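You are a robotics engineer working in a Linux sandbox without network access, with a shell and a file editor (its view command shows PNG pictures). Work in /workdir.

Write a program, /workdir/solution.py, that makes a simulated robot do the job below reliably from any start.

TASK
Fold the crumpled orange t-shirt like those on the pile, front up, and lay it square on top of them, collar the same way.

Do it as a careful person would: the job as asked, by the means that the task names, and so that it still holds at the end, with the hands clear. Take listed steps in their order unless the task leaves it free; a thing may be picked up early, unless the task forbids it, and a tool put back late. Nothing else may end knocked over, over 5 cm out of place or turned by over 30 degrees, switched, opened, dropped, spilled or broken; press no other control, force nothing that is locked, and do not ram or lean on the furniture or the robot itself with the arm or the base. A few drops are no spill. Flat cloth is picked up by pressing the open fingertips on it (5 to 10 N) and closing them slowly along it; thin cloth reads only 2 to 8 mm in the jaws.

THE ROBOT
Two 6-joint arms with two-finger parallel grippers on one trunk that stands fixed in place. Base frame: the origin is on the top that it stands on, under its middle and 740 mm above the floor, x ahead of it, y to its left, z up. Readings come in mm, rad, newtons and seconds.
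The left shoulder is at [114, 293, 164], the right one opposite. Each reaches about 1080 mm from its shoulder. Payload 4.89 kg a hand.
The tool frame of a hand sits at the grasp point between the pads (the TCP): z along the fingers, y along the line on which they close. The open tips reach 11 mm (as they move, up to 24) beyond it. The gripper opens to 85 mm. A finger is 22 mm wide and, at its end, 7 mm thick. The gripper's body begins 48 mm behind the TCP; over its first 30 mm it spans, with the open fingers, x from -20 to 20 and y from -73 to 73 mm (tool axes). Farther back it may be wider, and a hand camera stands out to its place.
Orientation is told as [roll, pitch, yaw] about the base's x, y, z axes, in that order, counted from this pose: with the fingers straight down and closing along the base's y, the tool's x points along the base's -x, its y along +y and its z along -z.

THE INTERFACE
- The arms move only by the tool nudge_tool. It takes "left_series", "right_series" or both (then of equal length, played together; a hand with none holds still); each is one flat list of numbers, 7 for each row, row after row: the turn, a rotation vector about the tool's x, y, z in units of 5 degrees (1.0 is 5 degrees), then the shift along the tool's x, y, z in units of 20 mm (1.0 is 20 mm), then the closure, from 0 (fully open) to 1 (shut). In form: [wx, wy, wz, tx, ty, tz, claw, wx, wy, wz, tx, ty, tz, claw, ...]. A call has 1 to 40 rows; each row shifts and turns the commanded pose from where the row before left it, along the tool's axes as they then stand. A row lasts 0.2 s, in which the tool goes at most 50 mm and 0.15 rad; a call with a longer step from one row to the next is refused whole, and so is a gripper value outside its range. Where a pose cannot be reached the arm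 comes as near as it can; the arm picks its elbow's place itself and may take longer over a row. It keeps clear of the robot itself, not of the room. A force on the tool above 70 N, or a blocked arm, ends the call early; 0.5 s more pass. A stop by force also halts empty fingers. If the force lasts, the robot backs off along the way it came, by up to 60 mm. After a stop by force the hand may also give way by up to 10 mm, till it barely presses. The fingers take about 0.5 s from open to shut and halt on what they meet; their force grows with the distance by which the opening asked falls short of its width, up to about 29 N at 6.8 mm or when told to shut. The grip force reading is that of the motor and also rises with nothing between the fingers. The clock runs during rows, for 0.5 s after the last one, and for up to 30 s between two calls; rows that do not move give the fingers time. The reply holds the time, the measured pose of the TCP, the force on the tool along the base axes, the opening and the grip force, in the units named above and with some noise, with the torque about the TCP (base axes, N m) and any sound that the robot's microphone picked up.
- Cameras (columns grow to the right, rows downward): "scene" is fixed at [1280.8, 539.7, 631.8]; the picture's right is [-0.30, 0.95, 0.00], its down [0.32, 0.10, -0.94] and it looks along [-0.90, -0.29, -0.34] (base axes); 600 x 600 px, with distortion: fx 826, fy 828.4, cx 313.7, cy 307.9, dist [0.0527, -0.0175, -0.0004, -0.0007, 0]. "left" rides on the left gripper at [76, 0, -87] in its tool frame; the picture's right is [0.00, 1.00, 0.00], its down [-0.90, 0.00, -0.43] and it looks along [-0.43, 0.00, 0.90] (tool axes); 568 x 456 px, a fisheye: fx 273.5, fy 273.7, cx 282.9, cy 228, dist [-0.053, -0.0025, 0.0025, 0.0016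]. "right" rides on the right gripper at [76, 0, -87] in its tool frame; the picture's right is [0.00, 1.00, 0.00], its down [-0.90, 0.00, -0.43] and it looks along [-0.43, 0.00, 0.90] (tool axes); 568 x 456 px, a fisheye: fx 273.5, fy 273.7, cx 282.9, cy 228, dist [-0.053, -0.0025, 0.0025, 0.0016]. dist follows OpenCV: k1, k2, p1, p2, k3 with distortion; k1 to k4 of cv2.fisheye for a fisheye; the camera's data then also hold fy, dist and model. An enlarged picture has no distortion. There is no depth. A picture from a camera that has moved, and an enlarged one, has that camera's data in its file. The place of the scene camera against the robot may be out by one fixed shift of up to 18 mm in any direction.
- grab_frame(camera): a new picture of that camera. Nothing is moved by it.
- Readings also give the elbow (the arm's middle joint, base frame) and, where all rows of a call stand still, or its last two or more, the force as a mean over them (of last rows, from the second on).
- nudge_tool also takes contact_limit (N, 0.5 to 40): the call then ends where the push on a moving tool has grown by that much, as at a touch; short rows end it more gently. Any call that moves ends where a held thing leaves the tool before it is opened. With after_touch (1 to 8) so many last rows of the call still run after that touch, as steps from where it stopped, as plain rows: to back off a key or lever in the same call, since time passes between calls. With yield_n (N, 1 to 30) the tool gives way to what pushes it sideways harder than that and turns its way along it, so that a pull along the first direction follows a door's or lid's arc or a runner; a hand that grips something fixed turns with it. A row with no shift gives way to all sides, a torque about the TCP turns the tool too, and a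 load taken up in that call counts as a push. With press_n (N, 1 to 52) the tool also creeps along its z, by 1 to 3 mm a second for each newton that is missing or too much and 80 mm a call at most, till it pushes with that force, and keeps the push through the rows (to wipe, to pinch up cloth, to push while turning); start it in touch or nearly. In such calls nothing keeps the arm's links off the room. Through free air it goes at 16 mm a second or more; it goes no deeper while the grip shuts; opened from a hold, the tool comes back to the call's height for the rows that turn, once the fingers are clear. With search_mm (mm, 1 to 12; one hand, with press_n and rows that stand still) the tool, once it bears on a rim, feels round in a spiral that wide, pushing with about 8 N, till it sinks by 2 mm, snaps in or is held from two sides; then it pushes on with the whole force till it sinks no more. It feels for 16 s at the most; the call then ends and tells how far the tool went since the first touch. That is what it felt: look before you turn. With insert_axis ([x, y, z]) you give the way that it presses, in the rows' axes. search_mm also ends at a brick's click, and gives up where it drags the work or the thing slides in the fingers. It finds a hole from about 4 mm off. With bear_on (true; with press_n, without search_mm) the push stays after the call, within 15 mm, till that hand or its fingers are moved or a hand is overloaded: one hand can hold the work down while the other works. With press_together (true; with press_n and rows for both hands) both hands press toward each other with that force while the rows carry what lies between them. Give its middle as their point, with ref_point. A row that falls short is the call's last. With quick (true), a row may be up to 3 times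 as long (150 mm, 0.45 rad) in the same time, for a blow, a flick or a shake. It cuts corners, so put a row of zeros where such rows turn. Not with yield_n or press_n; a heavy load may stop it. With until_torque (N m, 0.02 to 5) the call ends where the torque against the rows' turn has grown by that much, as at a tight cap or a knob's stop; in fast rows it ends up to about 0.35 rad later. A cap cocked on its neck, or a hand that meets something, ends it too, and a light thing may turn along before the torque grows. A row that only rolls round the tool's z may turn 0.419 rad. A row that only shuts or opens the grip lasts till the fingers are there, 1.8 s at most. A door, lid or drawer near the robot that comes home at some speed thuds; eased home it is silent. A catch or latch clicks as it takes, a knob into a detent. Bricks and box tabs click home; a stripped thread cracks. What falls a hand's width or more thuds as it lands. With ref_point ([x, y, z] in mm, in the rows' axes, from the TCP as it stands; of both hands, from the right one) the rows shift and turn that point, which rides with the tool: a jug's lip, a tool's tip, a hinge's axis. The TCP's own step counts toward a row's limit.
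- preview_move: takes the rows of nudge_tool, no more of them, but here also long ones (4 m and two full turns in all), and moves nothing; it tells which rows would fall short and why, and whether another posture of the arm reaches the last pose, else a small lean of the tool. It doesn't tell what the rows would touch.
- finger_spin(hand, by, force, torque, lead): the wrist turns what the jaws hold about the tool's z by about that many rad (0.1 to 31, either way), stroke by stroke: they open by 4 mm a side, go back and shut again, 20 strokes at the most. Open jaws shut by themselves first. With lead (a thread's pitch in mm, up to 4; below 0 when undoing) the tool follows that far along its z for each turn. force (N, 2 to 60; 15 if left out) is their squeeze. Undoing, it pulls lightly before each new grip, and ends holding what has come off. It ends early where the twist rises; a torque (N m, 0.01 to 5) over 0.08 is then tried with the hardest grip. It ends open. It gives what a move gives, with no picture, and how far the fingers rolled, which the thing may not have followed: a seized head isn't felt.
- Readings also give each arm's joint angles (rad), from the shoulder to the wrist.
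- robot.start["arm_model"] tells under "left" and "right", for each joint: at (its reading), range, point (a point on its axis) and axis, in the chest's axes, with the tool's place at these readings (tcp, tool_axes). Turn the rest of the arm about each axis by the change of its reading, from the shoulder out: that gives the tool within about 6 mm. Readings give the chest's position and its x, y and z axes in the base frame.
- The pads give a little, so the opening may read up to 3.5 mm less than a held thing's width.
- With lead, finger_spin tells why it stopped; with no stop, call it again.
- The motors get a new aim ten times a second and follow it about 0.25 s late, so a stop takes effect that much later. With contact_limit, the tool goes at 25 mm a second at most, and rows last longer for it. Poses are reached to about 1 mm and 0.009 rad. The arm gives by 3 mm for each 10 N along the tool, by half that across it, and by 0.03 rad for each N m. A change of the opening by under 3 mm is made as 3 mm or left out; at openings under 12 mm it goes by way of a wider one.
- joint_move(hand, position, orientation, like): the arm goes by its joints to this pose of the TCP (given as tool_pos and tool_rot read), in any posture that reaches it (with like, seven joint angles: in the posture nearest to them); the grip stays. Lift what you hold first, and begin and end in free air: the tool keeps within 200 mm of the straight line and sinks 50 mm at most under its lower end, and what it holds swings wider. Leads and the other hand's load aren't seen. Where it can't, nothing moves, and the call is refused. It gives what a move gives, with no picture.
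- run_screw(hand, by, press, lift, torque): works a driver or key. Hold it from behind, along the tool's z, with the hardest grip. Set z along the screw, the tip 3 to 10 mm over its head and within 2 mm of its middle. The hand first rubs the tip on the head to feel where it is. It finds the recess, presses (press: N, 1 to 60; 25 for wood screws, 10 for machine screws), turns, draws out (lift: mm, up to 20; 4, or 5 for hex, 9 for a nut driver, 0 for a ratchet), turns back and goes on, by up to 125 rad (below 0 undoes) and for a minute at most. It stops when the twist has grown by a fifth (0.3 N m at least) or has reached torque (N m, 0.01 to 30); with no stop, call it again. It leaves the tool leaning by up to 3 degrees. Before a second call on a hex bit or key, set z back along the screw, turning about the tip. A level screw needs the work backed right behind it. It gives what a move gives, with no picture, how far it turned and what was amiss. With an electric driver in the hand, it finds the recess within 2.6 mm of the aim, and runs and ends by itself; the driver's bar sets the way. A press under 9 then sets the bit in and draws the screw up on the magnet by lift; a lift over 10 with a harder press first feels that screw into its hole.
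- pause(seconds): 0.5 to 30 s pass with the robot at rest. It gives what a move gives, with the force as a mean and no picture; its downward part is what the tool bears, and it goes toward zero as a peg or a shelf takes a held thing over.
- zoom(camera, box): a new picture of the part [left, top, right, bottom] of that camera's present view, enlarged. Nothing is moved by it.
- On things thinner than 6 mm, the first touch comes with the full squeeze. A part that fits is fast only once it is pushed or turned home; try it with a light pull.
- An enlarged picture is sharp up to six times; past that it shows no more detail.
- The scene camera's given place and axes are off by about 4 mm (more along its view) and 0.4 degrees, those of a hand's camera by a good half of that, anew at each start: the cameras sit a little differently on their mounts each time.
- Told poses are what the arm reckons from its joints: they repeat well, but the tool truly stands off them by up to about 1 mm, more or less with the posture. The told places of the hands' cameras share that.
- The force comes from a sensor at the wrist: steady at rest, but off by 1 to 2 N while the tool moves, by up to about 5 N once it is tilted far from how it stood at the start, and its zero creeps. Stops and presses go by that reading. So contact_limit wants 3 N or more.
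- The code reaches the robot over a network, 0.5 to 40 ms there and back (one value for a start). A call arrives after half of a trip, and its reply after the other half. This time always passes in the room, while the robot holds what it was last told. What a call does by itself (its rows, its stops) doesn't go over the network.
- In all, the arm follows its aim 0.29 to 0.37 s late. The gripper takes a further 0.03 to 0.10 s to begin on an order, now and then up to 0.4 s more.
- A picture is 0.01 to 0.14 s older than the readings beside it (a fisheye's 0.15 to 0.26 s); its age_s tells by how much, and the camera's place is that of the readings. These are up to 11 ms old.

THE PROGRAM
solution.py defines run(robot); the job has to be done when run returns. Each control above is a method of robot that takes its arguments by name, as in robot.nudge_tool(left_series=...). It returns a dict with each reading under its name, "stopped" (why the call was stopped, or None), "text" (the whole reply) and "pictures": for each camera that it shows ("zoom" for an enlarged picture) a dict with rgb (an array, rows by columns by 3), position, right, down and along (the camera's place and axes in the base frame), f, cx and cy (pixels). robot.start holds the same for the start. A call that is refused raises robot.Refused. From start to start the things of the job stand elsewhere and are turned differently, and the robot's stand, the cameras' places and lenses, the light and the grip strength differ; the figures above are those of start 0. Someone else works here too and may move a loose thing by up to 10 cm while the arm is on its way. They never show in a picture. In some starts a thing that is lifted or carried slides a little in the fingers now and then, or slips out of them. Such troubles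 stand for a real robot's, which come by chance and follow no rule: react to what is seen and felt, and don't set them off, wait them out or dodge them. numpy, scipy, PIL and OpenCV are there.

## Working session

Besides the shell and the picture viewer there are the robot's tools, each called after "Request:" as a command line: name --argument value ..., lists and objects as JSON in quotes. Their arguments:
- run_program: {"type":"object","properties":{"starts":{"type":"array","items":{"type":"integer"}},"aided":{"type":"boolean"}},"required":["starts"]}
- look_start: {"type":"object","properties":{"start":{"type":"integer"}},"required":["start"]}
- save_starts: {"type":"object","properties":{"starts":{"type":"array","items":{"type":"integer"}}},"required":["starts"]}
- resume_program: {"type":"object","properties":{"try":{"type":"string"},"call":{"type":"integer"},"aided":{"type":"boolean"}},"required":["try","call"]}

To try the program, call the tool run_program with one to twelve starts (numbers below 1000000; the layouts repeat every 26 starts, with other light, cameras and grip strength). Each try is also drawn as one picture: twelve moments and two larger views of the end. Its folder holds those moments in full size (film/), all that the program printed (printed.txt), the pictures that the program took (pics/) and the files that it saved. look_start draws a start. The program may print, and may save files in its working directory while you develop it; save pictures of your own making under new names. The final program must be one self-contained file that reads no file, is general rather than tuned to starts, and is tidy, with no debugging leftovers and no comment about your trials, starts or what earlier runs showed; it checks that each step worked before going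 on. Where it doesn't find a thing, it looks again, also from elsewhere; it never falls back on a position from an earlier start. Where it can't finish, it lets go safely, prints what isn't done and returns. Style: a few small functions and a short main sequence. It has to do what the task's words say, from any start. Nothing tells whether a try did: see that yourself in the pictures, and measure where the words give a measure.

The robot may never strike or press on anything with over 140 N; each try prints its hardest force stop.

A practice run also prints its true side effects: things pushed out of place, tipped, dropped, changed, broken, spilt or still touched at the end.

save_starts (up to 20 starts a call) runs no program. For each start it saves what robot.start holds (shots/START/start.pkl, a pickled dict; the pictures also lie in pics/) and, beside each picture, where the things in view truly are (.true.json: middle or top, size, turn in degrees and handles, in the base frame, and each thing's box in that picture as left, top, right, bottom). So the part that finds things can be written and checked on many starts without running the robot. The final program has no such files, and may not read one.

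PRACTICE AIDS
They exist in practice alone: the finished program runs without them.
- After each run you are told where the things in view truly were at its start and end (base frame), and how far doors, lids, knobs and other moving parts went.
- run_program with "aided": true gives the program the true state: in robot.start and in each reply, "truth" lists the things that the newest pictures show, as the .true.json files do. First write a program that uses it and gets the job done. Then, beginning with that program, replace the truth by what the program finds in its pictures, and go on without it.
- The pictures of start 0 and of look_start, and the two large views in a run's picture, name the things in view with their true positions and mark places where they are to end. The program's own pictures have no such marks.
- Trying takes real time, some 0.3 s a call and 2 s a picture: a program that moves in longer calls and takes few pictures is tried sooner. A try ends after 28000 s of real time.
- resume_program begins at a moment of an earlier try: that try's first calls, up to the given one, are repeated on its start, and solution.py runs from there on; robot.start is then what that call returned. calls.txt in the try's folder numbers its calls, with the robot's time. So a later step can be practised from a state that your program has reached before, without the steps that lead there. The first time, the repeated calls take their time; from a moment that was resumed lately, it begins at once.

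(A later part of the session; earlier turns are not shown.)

```bash
cd /workdir && cat src/d_steps.py; cat dev/hooks.py dev/exp.py dev/build.sh
```

```text
# ---------------------------------------------------------------- handling cloth

HANG_HEIGHT, TIP_HEIGHT = 1020, 300
DIAGONAL = 745
STRIPE_LENGTH, BODY_WIDTH = 290, 475
K = dict(close=0, x0=125, grip=(0, -160), slide=False)


def outward(hand, point):
    """The level direction in which the arm stretches to reach a point."""
    offset = at(point, 0) * mirror(hand) - at(SHOULDER, 0)
    angle = np.arctan2(offset[1], offset[0]) - np.arcsin(min(1, WRIST_OFFSET / norm(offset)))
    return vec(np.cos(angle), np.sin(angle), 0) * mirror(hand)


def reaching(hand, point, rise, spin=0):
    """The tool's axes with the fingers raised from straight down toward where the arm stretches."""
    out = outward(hand, point)
    return tilted(turn(EZ, spin * SIDE[hand]) @ tool_axes(-EZ, -out), out, rise)


def tip_reach(opening):
    return 24 - 57.15 * (1 - np.sqrt(1 - ((opening / 2 - 5) / 57.15) ** 2))


def tips_at(point, axes, opening, height):
    """The goal that has the fingertips at a height over a point of the bench."""
    return Goal(at(point, height + 11 * abs(axes[2, 0])) - axes[:, 2] * tip_reach(opening), axes, opening)


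def pinch_options(camera_side):
    """The tool's axes that set both fingertips down alike, the most upright first."""
    upright = tool_axes(-EZ, at(camera_side, 0))
    return [tilted(upright, camera_side, angle) for angle in (0, 10, -10, 20, -20, 30, -30, 40, -40)]


def pinch_axes(arms, hand, point, camera_side):
    return arms.roomiest(hand, [at(point, 30), at(point, 130)], pinch_options(camera_side))


def hover(arms, spots, opening, floor=0):
    arms.move(flight({hand: tips_at(*spot, opening, floor + 100) for hand, spot in spots.items()}))


def pinch(arms, spots, opening=45, floor=0):
    """Presses the open fingertips on the cloth and shuts them slowly; spots holds each hand's point and axes."""
    def level(height):
        return {hand: tips_at(*spot, opening, floor + height) for hand, spot in spots.items()}

    arms.move(flight(level(100)), Leg(level(25)), Leg(level(5), step=12))
    heights = {hand: floor + 5 + np.clip((arms.force(hand)[2] - 7) * 0.4 - 1, -4.5, 8) for hand in spots}
    arms.move(*[Leg({hand: tips_at(*spot, width, heights[hand] + 0.3 * (row % 2)) for hand, spot in spots.items()})
                for row, width in enumerate(np.linspace(opening, SHUT, 6))])
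    require(all(map(arms.holds, spots)), "the fingers did not catch the cloth")


def release(arms, hands, opening=40):
    """Opens the fingers and draws them back."""
    def back(distance, rise):
        return {hand: Goal(arms.position(hand) - distance * arms.axes(hand)[:, 2] + rise * EZ, None, opening)
                for hand in hands}

    arms.move(Leg(back(3, 0), rows=3), Leg(back(6, 0)), Leg(back(45, 10), step=25), Leg(back(60, 40)))


def stretch(arms, most):
    """Draws the hands apart until the cloth between them is taut."""
    direction = unit(arms.position("left") - arms.position("right"))
    goals = {hand: Goal(arms.position(hand) + SIDE[hand] * direction * most / 2) for hand in HANDS}
    arms.move(Leg(goals, step=4), contact_limit=3.5)
    require(all(map(arms.holds, HANDS)), "the shirt slipped out of a hand")
    return arms.span()


def held_out(x, z, span, lean=0, toe=0, slant=0, y=0):
    """Goals that hold a line of the shirt along y. The fingers lean toward the robot and toe in toward each other."""
    half = vec(0, np.sqrt(span ** 2 - slant ** 2), slant) / 2
    goals = {}
    for hand, side in SIDE.items():
        axes = tilted(tilted(tool_axes(-EZ, side * EY), -side * EY, toe), -EX, lean)
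        goals[hand] = Goal(vec(x, y, z + abs(slant) / 2) + side * half, axes)
    return goals


def overhead(hand, x=380, y=190, z=430, lean=15):
    return Goal(vec(x, SIDE[hand] * y, z), tilted(FINGERS_DOWN, -EX, lean), OPEN)


def look_down(arms, **where):
    arms.move(flight({hand: overhead(hand, **where) for hand in HANDS}), rest(0.4))
    return [arms.look(hand) for hand in HANDS]


def find_shirt(arms, z=8):
    """The cloth between the arms."""
    for where in ({}, dict(x=430, y=240, z=470, lean=5)):
        found = [patch for patch in patches(look_down(arms, **where), z) if abs(patch.centre[1]) < 480]
        if found:
            return found[0]
    raise Setback("the shirt is not in sight")


# ---------------------------------------------------------------- the steps

def survey(arms):
    """The pile and the bench's front edge."""
    arms.move(Leg({hand: overhead(hand) for hand in HANDS}, 80))
    views = look_down(arms)
    side_views = look_down(arms, x=425, y=690, z=440, lean=20)
    piles = [patch for view in side_views for patch in patches([view], 30)
             if abs(patch.centre[1] - view.position[1]) < 230]
    require(piles, "the pile is not in sight")
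    pile = folded_shape(max(piles, key=lambda patch: len(patch.stripes)))
    edge = bench_edge(views + [side_views[0 if pile.centre[1] > 0 else 1]])
    if edge:
        arms.front_bound = 900
    return pile, edge or 480


def loose_tip(arms, shirt, edge):
    """A hand and a spot for the tip of cloth that sticks out farthest within reach."""
    reach = norm(shirt.outline - shirt.centre)
    peaks = np.flatnonzero(reach == ndi.maximum_filter1d(reach, 21, mode="wrap"))
    for tip in shirt.outline[peaks[np.argsort(-reach[peaks])]]:
        out = unit(tip - shirt.points[norm(shirt.points - tip) < 90].mean(0))
        point = shirt.points[norm(shirt.points - tip) < 50].mean(0)
        for hand in sorted(HANDS, key=lambda hand: -SIDE[hand] * (point[1] - 150)):
            axes = pinch_axes(arms, hand, point, out)
            if point[0] < edge - 15 and arms.room(hand, [at(point, 30), at(point, 130)], axes) > 8:
                return hand, (point, axes)
    raise Setback("no edge of the shirt is within reach")


def watch_pose(hand, axis, bearing):
    """The free hand's pose that has its camera level and aimed at a vertical line."""
    direction = at(heading(-SIDE[hand] * bearing), 0)
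    axes = tool_axes(direction - 0.45 * EZ, -EZ)
    return Goal(at(axis, TIP_HEIGHT) - 350 * direction - axes @ CAMERA_MOUNT, axes, OPEN)


def hang_pose(arms, hand, edge):
    point = vec(min(300, edge - 90), SIDE[hand] * 120, HANG_HEIGHT)
    return Goal(point, reaching(hand, point, 95, 150 * np.sign(arms.joints(hand)[0, 5])))


def pick_up(arms, edge):
    """Lifts the shirt by a loose tip until it hangs free, and tells which hand has it."""
    hand, spot = loose_tip(arms, find_shirt(arms), edge)
    free = OTHER[hand]
    arms.move(flight({free: overhead(free, x=400, y=460, z=400, lean=0), hand: tips_at(*spot, 70, 190)}))
    pinch(arms, {hand: spot}, 70)
    hang = hang_pose(arms, hand, edge)
    arms.move(Leg({hand: Goal(arms.position(hand) + 150 * EZ)}),
              flight({hand: hang, free: watch_pose(free, hang.position, 126)}, eased=True), rest(1.6))
    require(arms.holds(hand), "the shirt slipped out of the hand")
    return hand


def take_lowest_corner(arms, holder):
    hand, top = OTHER[holder], arms.position(holder)
    views = [arms.look(hand)]
    arms.move(flight({hand: watch_pose(hand, top, 98)}), rest(0.4))
    views.append(arms.look(hand))
    tip = lowest_tip(views, top)
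    require(tip is not None, "the hanging shirt is not in sight")
    point = tip + 24 * unit(top - tip)
    options = [turn(EZ, swing * SIDE[hand]) @ reaching(hand, point, rise)
               for rise in (100, 85, 70) for swing in (0, 15, -15, 30, -30, 45, -45)]
    axes = max(options, key=lambda a: min(arms.room(hand, [point, point - 110 * a[:, 2] - 40 * EZ], a), 25))
    arms.move(flight({hand: Goal(point - 110 * axes[:, 2] - 40 * EZ, axes)}), rest(0.4))
    views.append(arms.look(hand))
    tip = lowest_tip(views[::2], top)
    require(tip is not None and norm(tip - point) < 90, "the hanging shirt's corner is not in sight")
    point = tip + 24 * unit(top - tip)
    arms.move(Leg({hand: Goal(point - 30 * axes[:, 2] - 40 * EZ)}, 40), Leg({hand: Goal(point)}, 30))
    if K["close"] == 0:
        arms.robot.nudge_tool(**{hand + "_series": [0, 0, 0, 0, 0, 0, 1]})
        arms.opening[hand] = SHUT
        arms.move(Leg({hand: Goal(point + 3 * EZ)}))
    elif K["close"] == 1:
        arms.move(Leg({hand: Goal(point + 3 * EZ, None, SHUT)}), Leg({hand: Goal(point + 9 * EZ)}, rows=2))
    else:
        arms.move(Leg({hand: Goal(point + 3 * EZ, None, SHUT)}))
    require(arms.holds(hand), "the fingers did not catch the hanging corner")


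def spread_diagonal(arms, edge):
    holder = pick_up(arms, edge)
    take_lowest_corner(arms, holder)
    span = arms.span()
    arms.move(flight(held_out(300, 620, span - 100, 10, 15), 80), Leg(held_out(300, 620, span + 10, 10, 15)))
    require(stretch(arms, 110) > DIAGONAL, "the shirt is not held by opposite corners")


def take_shoulder(arms, edge):
    """Lays the shirt down from its diagonal; the hand that has the sleeve changes over to the other shoulder."""
    span = arms.span() - 4
    arms.move(Leg(held_out(165, 520, span, 40, 15)), Leg(held_out(440, 280, span, 0, 15), 40), rest(0.4))
    found = [patch for patch in patches([arms.look(hand) for hand in HANDS], 5) if abs(patch.centre[1]) < 400]
    require(found, "the shirt is not in sight")
    hand = min(HANDS, key=lambda hand: found[0].end(vec(300, 200 * SIDE[hand]), -EX[:2], 30)[0])
    arms.move(Leg({hand: held_out(edge - 60, 70, span - 120, 0, 0)[hand],
                   OTHER[hand]: held_out(edge, 170, span - 60, 0, 15)[OTHER[hand]]}))
    release(arms, [hand])
    arms.move(flight({hand: overhead(hand, y=130, z=380)}), rest(0.4))
    shirt = [patch for patch in patches([arms.look(hand)], 5) if abs(patch.centre[1]) < 400][0]
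    shoulder = shirt.end(vec(300, SIDE[hand] * 0.145 * span), -EX[:2])
    out = unit(vec(-0.67, 0.74 * SIDE[hand]))
    point = shoulder - 25 * out
    pinch(arms, {hand: (point, pinch_axes(arms, hand, point, out))})
    return hand


def lift_side(arms, collar, span, slant):
    slant = -SIDE[collar] * slant
    arms.move(Leg({hand: Goal(at(arms.position(hand), 200)) for hand in HANDS}),
              flight(held_out(330, 570, span, 0, 10, slant), 70))
    return stretch(arms, 150) - 3, slant


def lay_open(arms, edge, span, slant):
    """Lays the shirt toward the robot, so that its free side lies flat along the bench's edge."""
    low = 385 - (edge - 25 - 175)
    arms.move(Leg(held_out(edge + 70, 540, span, -15, 0, slant)), Leg(held_out(edge + 60, 370, span, 0, 0, slant)),
              Leg(held_out(175, low, span, 55, -15, slant), 35), Leg(held_out(185, 75, span - 10, 55, -15), 35))
    release(arms, HANDS)


def fold_line(arms, collar, width):
    """The ends of the line along which the side that lies flat is to be folded under."""
    shirt = find_shirt(arms)
    up = SIDE[collar] * EY[:2]
    outer = shirt.end(shirt.centre - 100 * up, EX[:2])
    hem = shirt.end(outer - 70 * EX[:2], -up)
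    side = np.array([shirt.end(hem + distance * up, EX[:2], 3) for distance in range(50, 330, 20)])
    slope, offset = np.polyfit(side[:, 1], side[:, 0], 1)
    up = unit(vec(slope, 1)) * SIDE[collar]
    through = vec(offset - (BODY_WIDTH - width) / 2, 0)
    return {collar: shirt.end(through, up, 3) - 22 * up, OTHER[collar]: shirt.end(through, -up, 3) + 20 * up}


def pinch_line(arms, ends, cameras=None):
    def room(pair):
        joints = [joints_for(hand, [at(ends[hand], z) for z in (30, 130)], [axes] * 2) for hand, axes in zip(HANDS, pair)]
        each = [clearance(hand, q, arms.front_bound) for hand, q in zip(HANDS, joints)]
        return min(np.min(each), np.nan_to_num(clearance_between(*joints)).min(), 28)

    options = [pinch_options(unit(ends[hand] - ends[OTHER[hand]]) if cameras is None else cameras) for hand in HANDS]
    pairs = sorted(product(*options), key=lambda pair: pair[0][2, 2] + pair[1][2, 2])
    pinch(arms, {hand: (ends[hand], axes) for hand, axes in zip(HANDS, max(pairs, key=room))})


def fold_sides(arms, edge, collar, width):
    """Hangs the shirt from one fold line and lays it down in a zigzag, with both sides under it."""
    pinch_line(arms, fold_line(arms, collar, width))
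    span, _ = lift_side(arms, collar, arms.span() - 5, 0)
    inner = max(edge - 15 - width, 115)
    arms.move(Leg(held_out(inner + 270, width + 250, span, 0, 0)), Leg(held_out(inner + 120, width + 105, span, 35, -10), 35),
              Leg(held_out(inner, width + K["dz"], span, 60, -15), 35), Leg(held_out(inner + 100, width - 95, span, 45, -10), 35),
              Leg(held_out(inner + width, 32, span, 45, 0), 35))
    release(arms, HANDS)


def fold_half(arms, collar, length):
    """Lifts the strip along the cross fold and lays it down again with the hem's part under it."""
    strip = find_shirt(arms, 15)
    shape = folded_shape(strip)
    up = shape.collar * np.sign(shape.collar[1]) * SIDE[collar]
    middle = shape.centre + up * (shape.length / 2 - length)
    out = left_of(up) * np.sign(left_of(up)[0])
    ends = {collar: strip.end(middle, out) - 25 * out, OTHER[collar]: strip.end(middle, -out) + 25 * out}
    pinch_line(arms, ends, -out)
    start = {hand: arms.pose(hand) for hand in HANDS}

    def shifted(ahead, z, lean=0):
        return {hand: Goal(at(pose.position[:2] + ahead * up, z), tilted(pose.axes, up, lean))
                for hand, pose in start.items()}

    arms.move(Leg(shifted(30, 150), 40), Leg(shifted(K["ahead"], length + 10), 45), rest(0.4))
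    if K["turn"]:
        span = arms.span()

        def turned(x, z, lean):
            return {hand: Goal(vec(x, side * span / 2, z), tilted(tilted(tool_axes(-EZ, EY), -side * EY, 20), -EX, lean))
                    for hand, side in SIDE.items()}

        arms.move(Leg(turned(200, length + 40, 20), 30), Leg(turned(125, length + 30, 35), 30))
        arms.move(Leg(turned(125 + length - 25, 40, 35), 35))
    else:
        arms.move(Leg(shifted(K["ahead"] - length, 40, 35), 35))
    release(arms, HANDS)


def stack(arms, pile):
    packet = find_shirt(arms, 20)
    shape = folded_shape(packet)
    hand = "left" if pile.centre[1] > 0 else "right"
    local = vec(*K["grip"])
    lead = unit(local[0] * left_of(shape.collar) + local[1] * shape.collar)
    point = packet.end(shape.centre, lead) - K["inset"] * lead
    drop = norm(packet.end(shape.centre, -lead) - point)
    swing = turn(EZ, bearing_of(pile.collar) - bearing_of(shape.collar))
    way = swing[:2, :2] @ lead
    target = pile.centre + swing[:2, :2] @ (point - shape.centre)
    top = 40 + drop + 50
    start = target - way * (drop + 70)
    plans = []
    for side in (1, -1):
        axes = pinch_axes(arms, hand, point, side * left_of(lead))
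        there = swing @ tool_axes(-EZ, at(side * left_of(lead), 0))
        for toe in (0, 15, -15, 30, -30):
            for lean in (0, 20, 40):
                b = tilted(there, left_of(way), toe)
                goals = [Goal(at(point - lead * 30, 150)), Goal(at(point - lead * min(drop - 100, K["back"]), top)), Goal(at(start, top), tilted(b, -way, lean)),
                         Goal(at(target - way * (drop - 30), top - 70), tilted(b, -way, lean)), Goal(at(target, 80), tilted(b, -way, 35))]
                legs = [Leg({hand: goals[0]}, 40), Leg({hand: goals[1]}, 45), flight({hand: goals[2]}, 45, True), rest(0.6),
                        Leg({hand: goals[3]}, 30), Leg({hand: goals[4]}, 35)]
                if K["slide"]:
                    legs = [Leg({hand: Goal(at(point + 20 * lead, 60))}, 20), Leg({hand: Goal(vec(345, 330, 60), tilted(b, -way, lean))}, 30),
                            Leg({hand: Goal(vec(345, 520, 100))}, 30), Leg({hand: Goal(vec(310, 650, 110))}, 30),
                            Leg({hand: Goal(at(target - 100 * way - 30 * EX[:2], 100))}, 30), Leg({hand: goals[4]}, 30)]
                if arms.can(flight({hand: tips_at(point, axes, 50, 100), OTHER[hand]: overhead(OTHER[hand], y=500)}), *legs):
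                    plans.append((abs(toe) + lean + 10 * abs(joints_for(hand, *goals[2][:2])[0, 5] - joints_for(hand, at(point, 30), axes)[0, 5]), axes, legs))
                    break
    require(plans, "no way to the pile")
    _, axes, legs = min(plans, key=lambda plan: plan[0])
    arms.move(flight({hand: tips_at(point, axes, 50, 150), OTHER[hand]: overhead(OTHER[hand], y=500)}))
    pinch(arms, {hand: (point, axes)}, K["w"])
    arms.move(*legs[:2], rest(0.4))
    view = flight({OTHER[hand]: Goal(vec(400, -330, 330), tool_axes(vec(-0.2, 1, 0.15), EZ))})
    if arms.can(view):
        arms.move(view, rest(0.2))
    arms.look(OTHER[hand])
    arms.move(*legs[2:4])
    arms.look(OTHER[hand])
    arms.move(*legs[4:])
    release(arms, [hand])
    arms.move(flight({hand: overhead(hand, x=400, y=700, z=420, lean=25)}), rest(0.4))
    arms.look(hand)


def run(robot):
    arms = Arms(robot)
    pile, edge = survey(arms)
    spread_diagonal(arms, edge)
    collar = take_shoulder(arms, edge)
    lay_open(arms, edge, *lift_side(arms, collar, 560, 85))
    fold_sides(arms, edge, collar, 283)
    fold_half(arms, collar, 362)
    stack(arms, pile)


# ================================================================ development hooks
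import os, re, time, pickle, traceback, functools
np.set_printoptions(suppress=True, precision=1, linewidth=200)
def _log(*a):
    with open('log.txt', 'a') as f: print(*a, file=f)
class _Spy:
    def __init__(s, robot):
        s.r = robot; s.start = robot.start; s.Refused = robot.Refused; s.n = 0; s.calls = 0; s.t0 = time.time(); s.stage = ''
        if 'left_tool_pos' not in s.start: s.start = s.pause(seconds=0.5)
        s.st = s.start
    def truth(s, d):
        return next((t for t in d.get('truth', []) if t['name'] == 'orange t-shirt'), None)
    def note(s, tag, st, hands=HANDS):
        s.st = st; s.calls += 1
        extra = [l[:120] for l in st['text'].split('\n') if not l.startswith(('time', 'left_', 'right_', 'chest', 'left joints allow', 'right joints allow', 'stop', 'hardest'))]
        _log(f"  #{s.calls} {tag} t={st['time']} r={time.time()-s.t0:.0f}", *[f"{h[0].upper()}{np.round(st[h+'_tool_pos']).astype(int)} F{np.array(st[h+'_contact_force'])} w{st[h+'_width']}" for h in hands], (st['stopped'] or '')[:90], *extra)
        return st
    def nudge_tool(s, **a):
        hands = [h for h in HANDS if h + '_series' in a]
        st = s.note(f"mv{len(a[hands[0]+'_series'])//7}", s.r.nudge_tool(**a), hands)
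        if s.stage in FILM and len(a[hands[0]+'_series']) > 56: s.grab_frame('scene')
        return st
    def pause(s, **a): return s.note('pause', s.r.pause(**a))
    def joint_move(s, **a): return s.note('jm', s.r.joint_move(**a))
    def keep(s, r, key, name):
        s.calls += 1
        d = dict(r['pictures'][key]); t = d['truth'] = s.truth(r); d['things'] = r.get('truth')
        d['tcp'] = {h: (np.array(s.st[h + '_tool_pos']), np.array(s.st[h + '_tool_rot'])) for h in HANDS}
        pickle.dump(d, open(f'p{s.n:02d}_{name}_{s.stage}.pkl', 'wb'))
        _log(f'  #{s.calls} p{s.n:02d} {name}', *([np.array(t['own_corners'] + [t['neck']]).astype(int).tolist(), t['top_z']] if t and name != 'right' else [])); s.n += 1
        return r
    def grab_frame(s, camera): return s.keep(s.r.grab_frame(camera=camera), camera, camera)
    def zoom(s, **a): return s.keep(s.r.zoom(**a), 'zoom', 'zoom')
def _trace(name, stage):
    f = globals().get(name)
    if f is None: return
    @functools.wraps(f)
    def g(*a, **k):
        if stage: _log('==', name); _spy.stage = name
        r = f(*a, **k)
        if r is not None: _log(' ', name, '->', re.sub(r'\s+', ' ', re.sub(r'np\.float\d+|array', '', re.sub(r'(\.\d)\d+', r'\1', str(r))))[:200])
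        return r
    globals()[name] = g
_is_clear = Arms.is_clear
def _why(self, paths):
    ok = _is_clear(self, paths)
    if not ok:
        Q = {h: self.joints(h) for h in HANDS}; self.why = []
        for h, path in paths.items():
            Q[h] = joints_for(h, [p.position for p in path], [p.axes for p in path])
            m = {k: np.nan_to_num(v, nan=-999) for k, v in margins(h, Q[h], self.front_bound).items()}; k = min(m, key=lambda k: m[k].min()); i = m[k].argmin()
            self.why.append((h, k, round(m[k][i]), f'{i}/{len(path)}', path[i].position, Q[h][i]))
        self.why.append(('between', clearance_between(*Q.values()).min())); _spy.why = self.why
    return ok
Arms.is_clear = _why
_require = require
def require(condition, trouble):
    if not condition: _log('  !!', trouble, *(getattr(_spy, 'why', []) if 'no room' in trouble else []))
    _require(condition, trouble)
FILM = ()
_run = run
def run(robot):
    global _spy
    _spy = _Spy(robot)
    for n in STAGES: _trace(n, True)
    for n in TRACED: _trace(n, False)
    try: experiment(_spy, int(re.findall(r'start(\d+)', os.getcwd())[0]))
    except Exception: _log(traceback.format_exc()[-700:])
    _log('END', _spy.st['time'])
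STAGES = 'survey pick_up take_lowest_corner take_shoulder lay_open fold_sides fold_half stack'.split()
TRACED = 'lowest_tip loose_tip stretch fold_line folded_shape bench_edge'.split()
FILM = 'take_shoulder lay_open fold_sides fold_half stack'.split()
T1 = dict(grip=(0, -1), inset=20, w=55, back=200); T4 = dict(grip=(0, 1), inset=85, w=45, back=200)
T6 = dict(grip=(-1, 0), inset=20, w=55, back=100); T3 = dict(grip=(-.6, -.8), inset=40, w=60, back=100); T5 = dict(T6, slide=True, turn=True)
PLAN = {1008: T1, 1013: T1, 1005: T1, 18: T4, 17: T4, 8: T4, 26: T3, 20: T3, 1006: T6, 10: dict(T6, turn=True), 27: T5, 1: T5}
def experiment(robot, k):
    i = list(PLAN).index(k)
    K.update(close=i % 3, dz=(-20, -45)[i % 2], ahead=270, turn=False); K.update(PLAN[k])
    _log(K)
    _run(robot)
#!/bin/bash
cd /workdir; cat src/[a-z]_*.py > dev/main.py; cat dev/main.py dev/hooks.py dev/exp.py > solution.py
```

```bash
cd /workdir; ls runs | tail -40; cat dev/sheet.py dev/tops.py dev/fake.py
```

```text
003_start11
005_start0
006_start1008
007_start1008
007_start18
007_start26
008_start10
008_start1008
008_start11
008_start18
008_start22
008_start26
009_start10
009_start1003
009_start1008
009_start1010
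009_start1015
009_start14
009_start17
009_start18
009_start22
009_start26
009_start27
009_start6
010_start1
010_start10
010_start1005
010_start1006
010_start1008
010_start1013
010_start17
010_start18
010_start20
010_start26
010_start27
010_start8
import sys,glob,pickle,cv2,numpy as np,os
# usage: sheet.py run [pattern] [cols] [size]
run=sum([sorted(glob.glob(f'/workdir/runs/{x}')) for x in sys.argv[1].split(',')],[])
pat=sys.argv[2] if len(sys.argv)>2 else 'p*'
cols=int(sys.argv[3]) if len(sys.argv)>3 else 4
S=int(sys.argv[4]) if len(sys.argv)>4 else 420
ims=[]
for r in run:
  for f in sorted(set(sum([glob.glob(f'{r}/{p}.pkl') for p in pat.split(',')],[]))):
    im=pickle.load(open(f,'rb'))['rgb'][:,:,::-1]; k=S/max(im.shape[:2]); im=cv2.resize(im,None,fx=k,fy=k,interpolation=cv2.INTER_AREA)
    im=np.pad(im,((0,S-im.shape[0]),(0,S-im.shape[1]),(0,0)))
    cv2.putText(im,r.split('start')[-1]+' '+os.path.basename(f)[:-4],(4,16),0,0.5,(0,255,255),1); ims.append(im)
cols=min(cols,len(ims))
while len(ims)%cols: ims.append(ims[0]*0)
cv2.imwrite('/workdir/view/a.png',np.vstack([np.hstack(ims[i:i+cols]) for i in range(0,len(ims),cols)]))
import sys,glob; sys.path.insert(0,'/workdir/dev')
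from lib import *
# tops.py runglob pattern cols res [x0 x1 y0 y1 z]
a=sys.argv; cols=int(a[3]); res=float(a[4]); b=[float(x) for x in a[5:]] or [0,560,-450,450,5]
ims=[]
for r in sum([sorted(glob.glob(f'/workdir/runs/{x}')) for x in a[1].split(',')],[]):
  for f in sorted(set(sum([glob.glob(f'{r}/{p}.pkl') for p in a[2].split(',')],[]))):
    c=load(f); im=c.top(b[0:2],b[2:4],b[4],res)[:,:,::-1].copy()
    for x in np.arange(np.ceil(b[0]/100)*100,b[1],100):
        for y in np.arange(np.ceil(b[2]/100)*100,b[3],100): cv2.drawMarker(im,(int((y-b[2])/res),int((x-b[0])/res)),(255,0,0),0,9 if y==0 else 4)
    t=c.d.get('truth')
    if t:
        for n,p in zip(['H1','H2','S2','S1','N'],t['own_corners']+[t['neck']]):
            q=(int((p[1]-b[2])/res),int((p[0]-b[0])/res)); cv2.circle(im,q,2,(0,255,0),-1); cv2.putText(im,n,q,0,.4,(0,255,0),1)
    cv2.putText(im,r.split('start')[-1]+' '+os.path.basename(f)[:-4],(4,14),0,0.45,(0,255,255),1); ims.append(im)
cols=min(cols,len(ims))
while len(ims)%cols: ims.append(ims[0]*0)
cv2.imwrite('/workdir/view/b.png',np.vstack([np.hstack(ims[i:i+cols]) for i in range(0,len(ims),cols)]))
"""kinematic stand-in with crude pictures, for checking that the program's moves pass the guards"""
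import sys,os,pickle,json,importlib; sys.path.insert(0,'/workdir/dev'); sys.path.insert(0,'/workdir')
import numpy as np, cv2
from scipy.spatial.transform import Rotation as Rot
from lib0 import Cam,unit,vec,R0
HANDS=('left','right'); norm=np.linalg.norm
def edge_of(k):
    k%=26; return 685 if k in(11,23) else 315 if k==4 else 365 if k==19 else 410 if k in(0,6,8,12,14,15,18,22,25) else 465
HALF=np.array([(0,20),(72,0),(195,50),(370,170),(285,290),(237,280),(237,690)],float); SH=np.vstack([HALF,HALF[:0:-1]*[-1,1]])
def rect(u,a,b): return np.array([(-u,a),(u,a),(u,b),(-u,b)],float)
def stripes(u): return [rect(u,194,227),rect(u,249,282)]
class Fake:
    Refused=ValueError
    def __init__(s,k,S):
        j=k if os.path.exists(f'/workdir/shots/{k}') else k%26
        s.start=pickle.load(open(f'/workdir/shots/{j}/start.pkl','rb')); s.heap=json.load(open(f'/workdir/shots/{j}/pics/000_scene.true.json'))['things'][0]
        s.st=dict(s.start); s.st['text']=''; s.S=S; s.E=edge_of(k); s.rays={}; s.last=None; s.stage=None; s.opened=0
    def pose(s,h): return np.array(s.st[h+'_tool_pos']),Rot.from_euler('xyz',s.st[h+'_tool_rot']).as_matrix()@R0
    def sync(s):
        if s.stage!=s.S._spy.stage: s.stage=s.S._spy.stage; s.opened=0
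    def nudge_tool(s,**a):
        s.sync(); st=s.st=dict(s.st); hs=[h for h in HANDS if h+'_series' in a]; rows={h:np.reshape(a[h+'_series'],(-1,7)) for h in hs}; n=len(rows[hs[0]]); assert n<=40
        lim=(150,.45) if a.get('quick') else (50,.15)
        for i in range(n):
            if 'contact_limit' in a and len(hs)==2 and norm(s.pose('left')[0]-s.pose('right')[0])>{'take_lowest_corner':785}.get(s.stage,630): break
            for h in hs:
                p,R=s.pose(h); r=rows[h][i]
                assert norm(r[3:6])*20<=lim[0] and norm(np.radians(r[:3]*5))<=lim[1] and 0<=r[6]<=1,r
                p=p+R@r[3:6]*20; R=R@Rot.from_rotvec(np.radians(r[:3]*5)).as_matrix()
                if st[h+'_width']==4 and r[6]<.9: s.opened+=1
                st[h+'_tool_pos']=p; st[h+'_tool_rot']=Rot.from_matrix(R@R0).as_euler('xyz'); st[h+'_width']=round(max(4,85*(1-r[6])),1)
        st['time']=round(st['time']+n*.2+.6,1)
        return st
    def pause(s,seconds): s.st['time']+=seconds; return s.st
    def shapes(s):
        E=min(s.E,480); out=[]
        def put(poly,st,o,d,z): d=unit(d); A=np.array([[-d[1],d[0]],d]); out.append((poly@A+o,[x@A+o for x in st],z))
        if s.E<600: put(rect(140,0,355),stripes(141),vec(s.E-378,724),vec(1,.02),38)
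        else: put(rect(140,0,355),stripes(141),vec(311,-654),vec(-1,.02),38)
        g=s.stage
        if g in('survey','pick_up') and max(s.pose(h)[0][2] for h in HANDS)<800: out.append((np.array(s.heap['corners'])[:,:2],[],5))
        if g=='take_shoulder': put(SH,stripes(145),vec(300,-230),vec(.745,.668),5)
        if g in('fold_sides','lay_open'): put(np.maximum(SH,[-20,-99]) if 0 else np.minimum(SH,[20,999]),[np.minimum(x,[-30,999]) for x in stripes(145)],vec(E-262,-360),vec(0,1),5)
        if g=='fold_half' and not s.opened: put(rect(141,0,690),stripes(142),vec(E-156,-360),vec(0.01,1),15)
        elif g in('fold_half','stack') and not (g=='stack' and s.opened): put(rect(141,0,360),stripes(142),vec(E-156,-300),vec(0.01,1),20)
        return out
    def grab_frame(s,camera):
        s.sync(); d=dict(s.start['pictures'][camera])
        if camera=='scene': return {'pictures':{camera:d}}
        p,R=s.pose(camera); d.update(position=p+R@vec(76,0,-87),right=R[:,1],down=R@unit([-.9,0,-.43]),along=R@unit([-.43,0,.9]))
        c=Cam(d)
        if camera not in s.rays: s.rays[camera]=c.ray(np.dstack(np.indices(d['rgb'].shape[:2])[::-1]))@c.A.T
        v=s.rays[camera]@c.A; im=np.zeros(v.shape,np.uint8)+150
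        def on(z): return (c.p+v*((z-c.p[2])/np.minimum(v[...,2:],-1e-3)))[...,:2]
        if s.E<600: im[on(0)[...,0]<s.E]=180
        for poly,st,z in s.shapes():
            T=np.zeros((2400,2400),np.uint8); cv2.fillPoly(T,[(poly+1200).astype(np.int32)],1)
            for x in st: cv2.fillPoly(T,[(x+1200).astype(np.int32)],2)
            m=cv2.remap(T,np.clip(on(z)+1200,-5,3000).astype(np.float32),None,cv2.INTER_NEAREST); im[m==1]=(220,115,68); im[m==2]=210
        for h in HANDS:
            q=s.pose(h)[0]
            if q[2]>800:
                for t in np.arange(0,400,6.):
                    P=q+vec(-70+t*.15,35-t*.05,-722+t); cv2.circle(im,tuple(c.project(P).astype(int).tolist()),int((4+min(t*.5,60))*273/norm(P-c.p)),(150,75,45),-1)
        d['rgb']=im; return {'pictures':{camera:d}}
if __name__=='__main__':
    import solution
    for k in sys.argv[1:]:
        importlib.reload(solution)
        d=f'/tmp/f_start{k}'; os.system(f'rm -rf {d}; mkdir -p {d}'); os.chdir(d); r=Fake(int(k),solution); solution.run(r)
        L=open('log.txt').read().split('\n'); print(k,r.E,r.stage,L[-2],*[l for l in L if '!!' in l or ('Error' in l)][-2:])
```

View /workdir/start0/pics/000_scene.png

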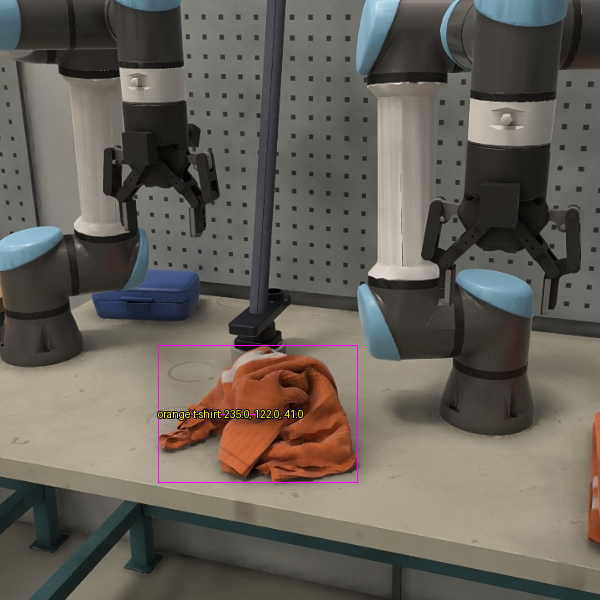

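```bash
cd /workdir && cat runs/010_start10/log.txt | cut -c1-210; python dev/sheet.py '010_start10' 'p*scene*' 5 380
```

```text
{'close': 0, 'x0': 125, 'grip': (-1, 0), 'slide': False, 'dz': -45, 'ahead': 270, 'turn': True, 'inset': 20, 'w': 55, 'back': 100}
== survey
  #1 mv3 t=1.3 r=2 L[380 190 430] F[-0.3 -0.7  1. ] w85.2 R[ 380 -190  430] F[ 0.3  0.5 -0.7] w85.2 
  #2 mv3 t=2.6 r=3 L[380 190 430] F[-0.1 -1.3  0.9] w85.2 R[ 380 -190  430] F[-0.1  0.6 -0.5] w85.2 
  #3 p00 left [[232, -17, 2], [306, 43, 2], [180, 50, 1], [289, -124, 1], [187, -2, 3]] 125.0
  #4 p01 right
  #5 mv9 t=5.1 r=11 L[426 689 441] F[-0.5 -2.1  1.2] w85.2 R[ 426 -690  438] F[ 0.4  1.2 -0.2] w85.2 
  #6 p02 left [[232, -17, 2], [306, 43, 2], [180, 50, 1], [289, -124, 1], [187, -2, 3]] 125.0
  #7 p03 right
  folded_shape -> Rectangle(centre=([265.8, 676.5]), collar=([-1., -0.]), length=353.5, width=281.8)
  bench_edge -> 464.0
  survey -> (Rectangle(centre=([265.8, 676.5]), collar=([-1., -0.]), length=353.5, width=281.8), (464.0))
== pick_up
  #8 mv9 t=8.0 r=21 L[380 190 430] F[-0.1 -0.5  0.8] w85.2 R[ 377 -190  432] F[ 0.6  0.5 -0.4] w85.2 
  #9 p04 left [[232, -17, 2], [306, 43, 2], [180, 50, 1], [289, -124, 1], [187, -2, 3]] 125.0
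  #10 p05 right
  loose_tip -> ('right', (([ 273.7, -134.2]), ([[ 0.8, -0.6, 0. ], [-0.6, -0.8, 0. ], [ 0. , 0. , -1. ]])))
  #11 mv8 t=10.6 r=28 L[399 460 399] F[-1.2 -0.6  1. ] w85.2 R[ 274 -134  205] F[-0.1  0.1 -0.2] w72.0 
  #12 mv6 t=12.4 r=31 R[ 274 -134   21] F[0.1 0.4 0.4] w72.0 
  #13 mv6 t=19.6 r=176 R[ 273 -134   25] F[-0.2  0.4 -0.6] w6.5 
  #14 mv25 t=25.3 r=311 L[441  74 334] F[ 0.5 -1.6  0.6] w85.2 R[ 297 -123 1020] F[-0.5  1.9 -0.2] w6.0 
  pick_up -> right
== take_lowest_corner
  #15 p06 left [[336, -54, 502], [182, -162, 278], [294, -117, 338], [319, -115, 1032], [339, -68, 654]] 1050.0
  #16 mv4 t=26.8 r=338 L[330 114 333] F[ 1.4 -1.2  0.8] w85.2 
  #17 p07 left [[321, -42, 502], [232, -195, 272], [304, -111, 337], [319, -115, 1032], [326, -55, 655]] 1050.0
  lowest_tip -> [262.6 -85.3 288. ]
  #18 mv11 t=29.8 r=383 L[200   3 282] F[2.7 3.2 0.1] w85.2 
  #19 p08 left [[333, -43, 503], [236, -183, 271], [315, -113, 337], [319, -115, 1032], [335, -57, 655]] 1050.0
  lowest_tip -> [ 220.6 -126.7 284. ]
  #20 mv5 t=31.5 r=409 L[ 222 -128  308] F[ 2.7  3.  -0.7] w85.2 
  #21 mv1 t=32.8 r=434 L[ 223 -128  308] F[ 2.6  2.9 -0.7] w2.4 
  #22 mv1 t=33.6 r=454 L[ 223 -126  310] F[ 2.7  3.5 -0.3] w2.4 
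  #23 mv15 t=37.3 r=521 L[299 361 620] F[-0.4 -2.9  0.2] w2.4 R[ 300 -360  619] F[-0.4  2.5 -1.6] w4.8 
  #24 mv14 t=40.3 r=542 L[299 400 618] F[-0.5 -4.8  0.2] w2.4 R[ 301 -399  619] F[-0.6  5.1 -1.2] w4.8 stopped in row 12 (right hand): the force on the tool changed by as much as was asked; the
  stretch -> 798.3
== take_shoulder
  #25 mv16 t=44.2 r=575 L[440 397 280] F[-0.1 -3.6  1.4] w2.4 R[ 438 -398  279] F[-0.4  3.8 -1. ] w4.3 
  #26 p09 scene [[400, 63, 30], [436, 409, 213], [179, 91, 8], [438, -403, 250], [351, -247, 2]] 299.0
  #27 p10 left [[401, 63, 30], [436, 409, 213], [179, 91, 8], [438, -403, 250], [351, -247, 2]] 299.0
  #28 p11 right
  #29 mv5 t=46.2 r=599 L[464 366 171] F[ 0.6 -0.7  0.3] w2.4 R[ 405 -338   71] F[-1.1  0.3 -0.8] w4.3 
  #30 mv7 t=48.2 r=611 R[ 405 -338  171] F[ 0.1  0.5 -1.1] w40.1 
  #31 mv7 t=50.3 r=622 R[ 380 -130  380] F[ 0.1  0.7 -0.9] w85.2 
  #32 p12 right
  #33 mv8 t=52.8 r=637 R[264 -96  26] F[-0.2  0.  -0.7] w44.9 
  #34 mv6 t=60.2 r=687 R[263 -96  26] F[0.7 0.1 4.9] w7.7 
  take_shoulder -> right
  #35 mv12 t=63.4 r=715 L[330 276 654] F[-0.2 -0.5  0.3] w2.4 R[ 330 -275  569] F[-0.3  1.3 -1.5] w4.3 
  #36 p13 scene [[261, 263, 261], [326, 295, 588], [275, -222, 379], [326, -155, 37], [315, -299, 381]] 648.0
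  #37 mv19 t=67.1 r=736 L[331 327 664] F[-0.1 -3.1 -0.1] w2.4 R[ 330 -326  561] F[-0.4  2.9 -0.7] w4.3 stopped in row 16 (left hand): the force on the tool changed by as much as was asked; the 
  #38 p14 scene [[346, 347, 260], [323, 323, 592], [314, -208, 393], [382, -141, 53], [327, -325, 371]] 657.0
  stretch -> 661.0
== lay_open
  #39 mv26 t=73.0 r=779 L[186 325  75] F[-0.6 -3.5  0.9] w2.4 R[ 186 -324   75] F[1.5 5.6 0.5] w4.1 
  #40 p15 scene [[454, 318, 14], [150, 320, 22], [189, -212, 1], [513, -175, -140], [285, -345, 2]] 72.0
  #41 mv7 t=75.0 r=791 L[234 309 149] F[-0.4  0.   1.8] w40.3 R[ 234 -309  149] F[1.7 1.  0.4] w40.1 
== fold_sides
  #42 mv8 t=77.3 r=792 L[380 190 429] F[-1.4 -1.   1.1] w85.2 R[ 382 -190  428] F[-0.1  1.1 -0.7] w85.2 
  #43 p16 left [[460, 326, 15], [142, 322, 2], [185, -189, 1], [514, -180, -140], [273, -332, 2]] 44.0
  #44 p17 right
  fold_line -> {'right': ([ 380.3, -298. ]), 'left': ([370.2, 290. ])}
  #45 mv9 t=80.2 r=799 L[370 291  27] F[-0.7  0.1  1.4] w44.9 R[ 379 -298   26] F[-0.3  0.1 -0.4] w44.9 
  #46 p18 scene [[460, 326, 15], [142, 322, 2], [185, -189, 1], [513, -180, -140], [273, -332, 2]] 44.0
  #47 mv6 t=88.2 r=876 L[371 290  27] F[-0.4 -0.3  3.9] w4.1 R[ 381 -298   27] F[-0.1  0.3  4.5] w7.9 
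  #48 mv10 t=91.0 r=905 L[328 292 568] F[-0.6 -0.7  0.1] w4.1 R[ 328 -290  567] F[-0.4  0.9 -1.6] w3.6 
  #49 p19 scene [[332, 331, 478], [256, 304, 185], [277, -234, 97], [358, -208, 313], [316, -320, 462]] 561.0
  #50 mv19 t=93.8 r=922 L[329 328 568] F[-0.3 -3.8  0.3] w4.1 R[ 328 -327  568] F[-0.1  3.3 -1.4] w3.6 stopped in row 12 (left hand): the force on the tool changed by as much as was asked; the 
  #51 p20 scene [[334, 346, 476], [321, 300, 181], [322, -219, 102], [366, -185, 340], [325, -342, 455]] 562.0
  stretch -> 654.8
  #52 mv26 t=99.7 r=974 L[448 327  32] F[-0.2 -5.1  1.3] w3.6 R[ 448 -327   32] F[1.2 5.4 0.1] w3.6 
  #53 p21 scene [[367, 343, 2], [267, 301, 1], [389, -229, 1], [229, -190, 5], [347, -347, 2]] 28.0
  #54 mv7 t=101.8 r=987 L[490 327 114] F[-1.  -1.5  1. ] w40.3 R[ 491 -327  115] F[ 1.   2.4 -0.2] w40.1 
== fold_half
  #55 mv8 t=104.1 r=988 L[381 190 431] F[-0.9 -0.8  0.4] w85.2 R[ 380 -189  429] F[ 0.8  0.5 -1.4] w85.2 
  #56 p22 left [[371, 318, 2], [269, 294, 1], [388, -233, 1], [229, -194, 5], [346, -350, 2]] 25.0
  #57 p23 right
  folded_shape -> Rectangle(centre=([321. , -20.9]), collar=([0., 1.]), length=664.2, width=252.3)
  #58 mv9 t=106.9 r=997 L[235  11  28] F[-0.3 -0.5  4.3] w45.1 R[428   7  29] F[0.1 0.7 1.5] w45.6 
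  #59 p24 scene [[371, 318, 2], [269, 294, 1], [388, -233, 1], [229, -194, 5], [346, -350, 2]] 26.0
  #60 mv6 t=110.3 r=1027 L[236  10  30] F[-1.2 -0.1  6.2] w4.3 R[430   8  30] F[0.8 0.8 7.6] w6.7 
  #61 mv14 t=113.8 r=1061 L[ 233 -261  369] F[-0.2 -0.7  0.7] w4.3 R[ 426 -262  370] F[-0.1  0.9 -1.4] w6.5 
  #62 p25 scene [[473, -242, 45], [260, -240, 59], [329, -237, 71], [314, -276, 72], [350, -314, 2]] 365.0
  #63 mv16 t=118.5 r=1098 L[126  96 393] F[-0.2 -1.5  0.1] w4.3 R[126 -96 390] F[ 0.9  2.3 -0.9] w5.3 
  #64 p26 scene [[109, -155, 63], [118, 53, 91], [116, 8, 98], [95, -19, 85], [76, -22, 24]] 396.0
  #65 mv14 t=122.0 r=1133 L[460  98  38] F[-0.3 -1.5  1.4] w4.3 R[462 -97  41] F[0.1 2.6 0.8] w5.3 
  #66 p27 scene [[196, -166, 2], [213, 54, 3], [223, 4, 1], [188, -32, 1], [106, -26, 2]] 48.0
  #67 mv7 t=124.1 r=1148 L[492 118 125] F[ 0.2 -2.   0.9] w40.3 R[ 494 -118  127] F[1.3 2.  0. ] w40.3 
== stack
  #68 mv8 t=126.4 r=1149 L[382 190 430] F[ 0.  -1.5  0.8] w84.7 R[ 380 -191  430] F[ 0.5  0.8 -0.7] w84.7 
  #69 p28 left [[196, -165, 2], [213, 54, 3], [223, 4, 1], [188, -32, 1], [106, -26, 2]] 49.0
  #70 p29 right
  folded_shape -> Rectangle(centre=([283., -29.]), collar=([-1., 0.]), length=366.0, width=326.0)
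  !! a place is out of reach
  !! a place is out of reach
  #71 mv4 t=128.2 r=1154 L[282 113 171] F[-0.1 -0.4  1.5] w49.7 R[ 379 -500  429] F[ 0.3  0.8 -0.4] w84.7 
  #72 mv5 t=129.9 r=1161 L[283 110  28] F[-0.8 -0.6  9.7] w57.1 
  #73 mv6 t=133.3 r=1205 L[285 111  32] F[ 0.5 -5.1 18.8] w7.9 
  #74 mv12 t=136.4 r=1238 L[282  10 360] F[ 0.3 -0.3  0. ] w6.7 
  #75 p30 scene [[217, -37, 2], [234, 31, 272], [219, 10, 203], [246, 49, 35], [167, 58, 176]] 373.0
  #76 mv8 t=138.7 r=1256 R[ 401 -331  330] F[0.7 5.1 1.1] w84.7 
  #77 p31 right
  #78 mv22 t=143.8 r=1293 L[270 470 368] F[-0.6  0.1  0.4] w6.7 
  #79 p32 scene [[221, 414, 4], [222, 485, 278], [212, 456, 208], [201, 363, 3], [159, 499, 176]] 381.0
  #80 p33 right
  #81 mv15 t=147.5 r=1329 L[264 817  80] F[ 1.  -2.7  1.5] w6.7 
  #82 p34 scene [[218, 471, 4], [204, 747, 64], [186, 667, 57], [195, 419, 3], [198, 643, 41]] 107.0
  #83 mv7 t=149.6 r=1346 L[264 852 170] F[ 1.  -1.5  0.9] w39.6 
  #84 mv6 t=151.4 r=1347 L[399 700 420] F[-1.1 -1.3  1.3] w85.2 
  #85 p35 left [[217, 471, 2], [201, 745, 61], [183, 664, 48], [195, 419, 2], [199, 643, 41]] 104.0
END 151.4
```

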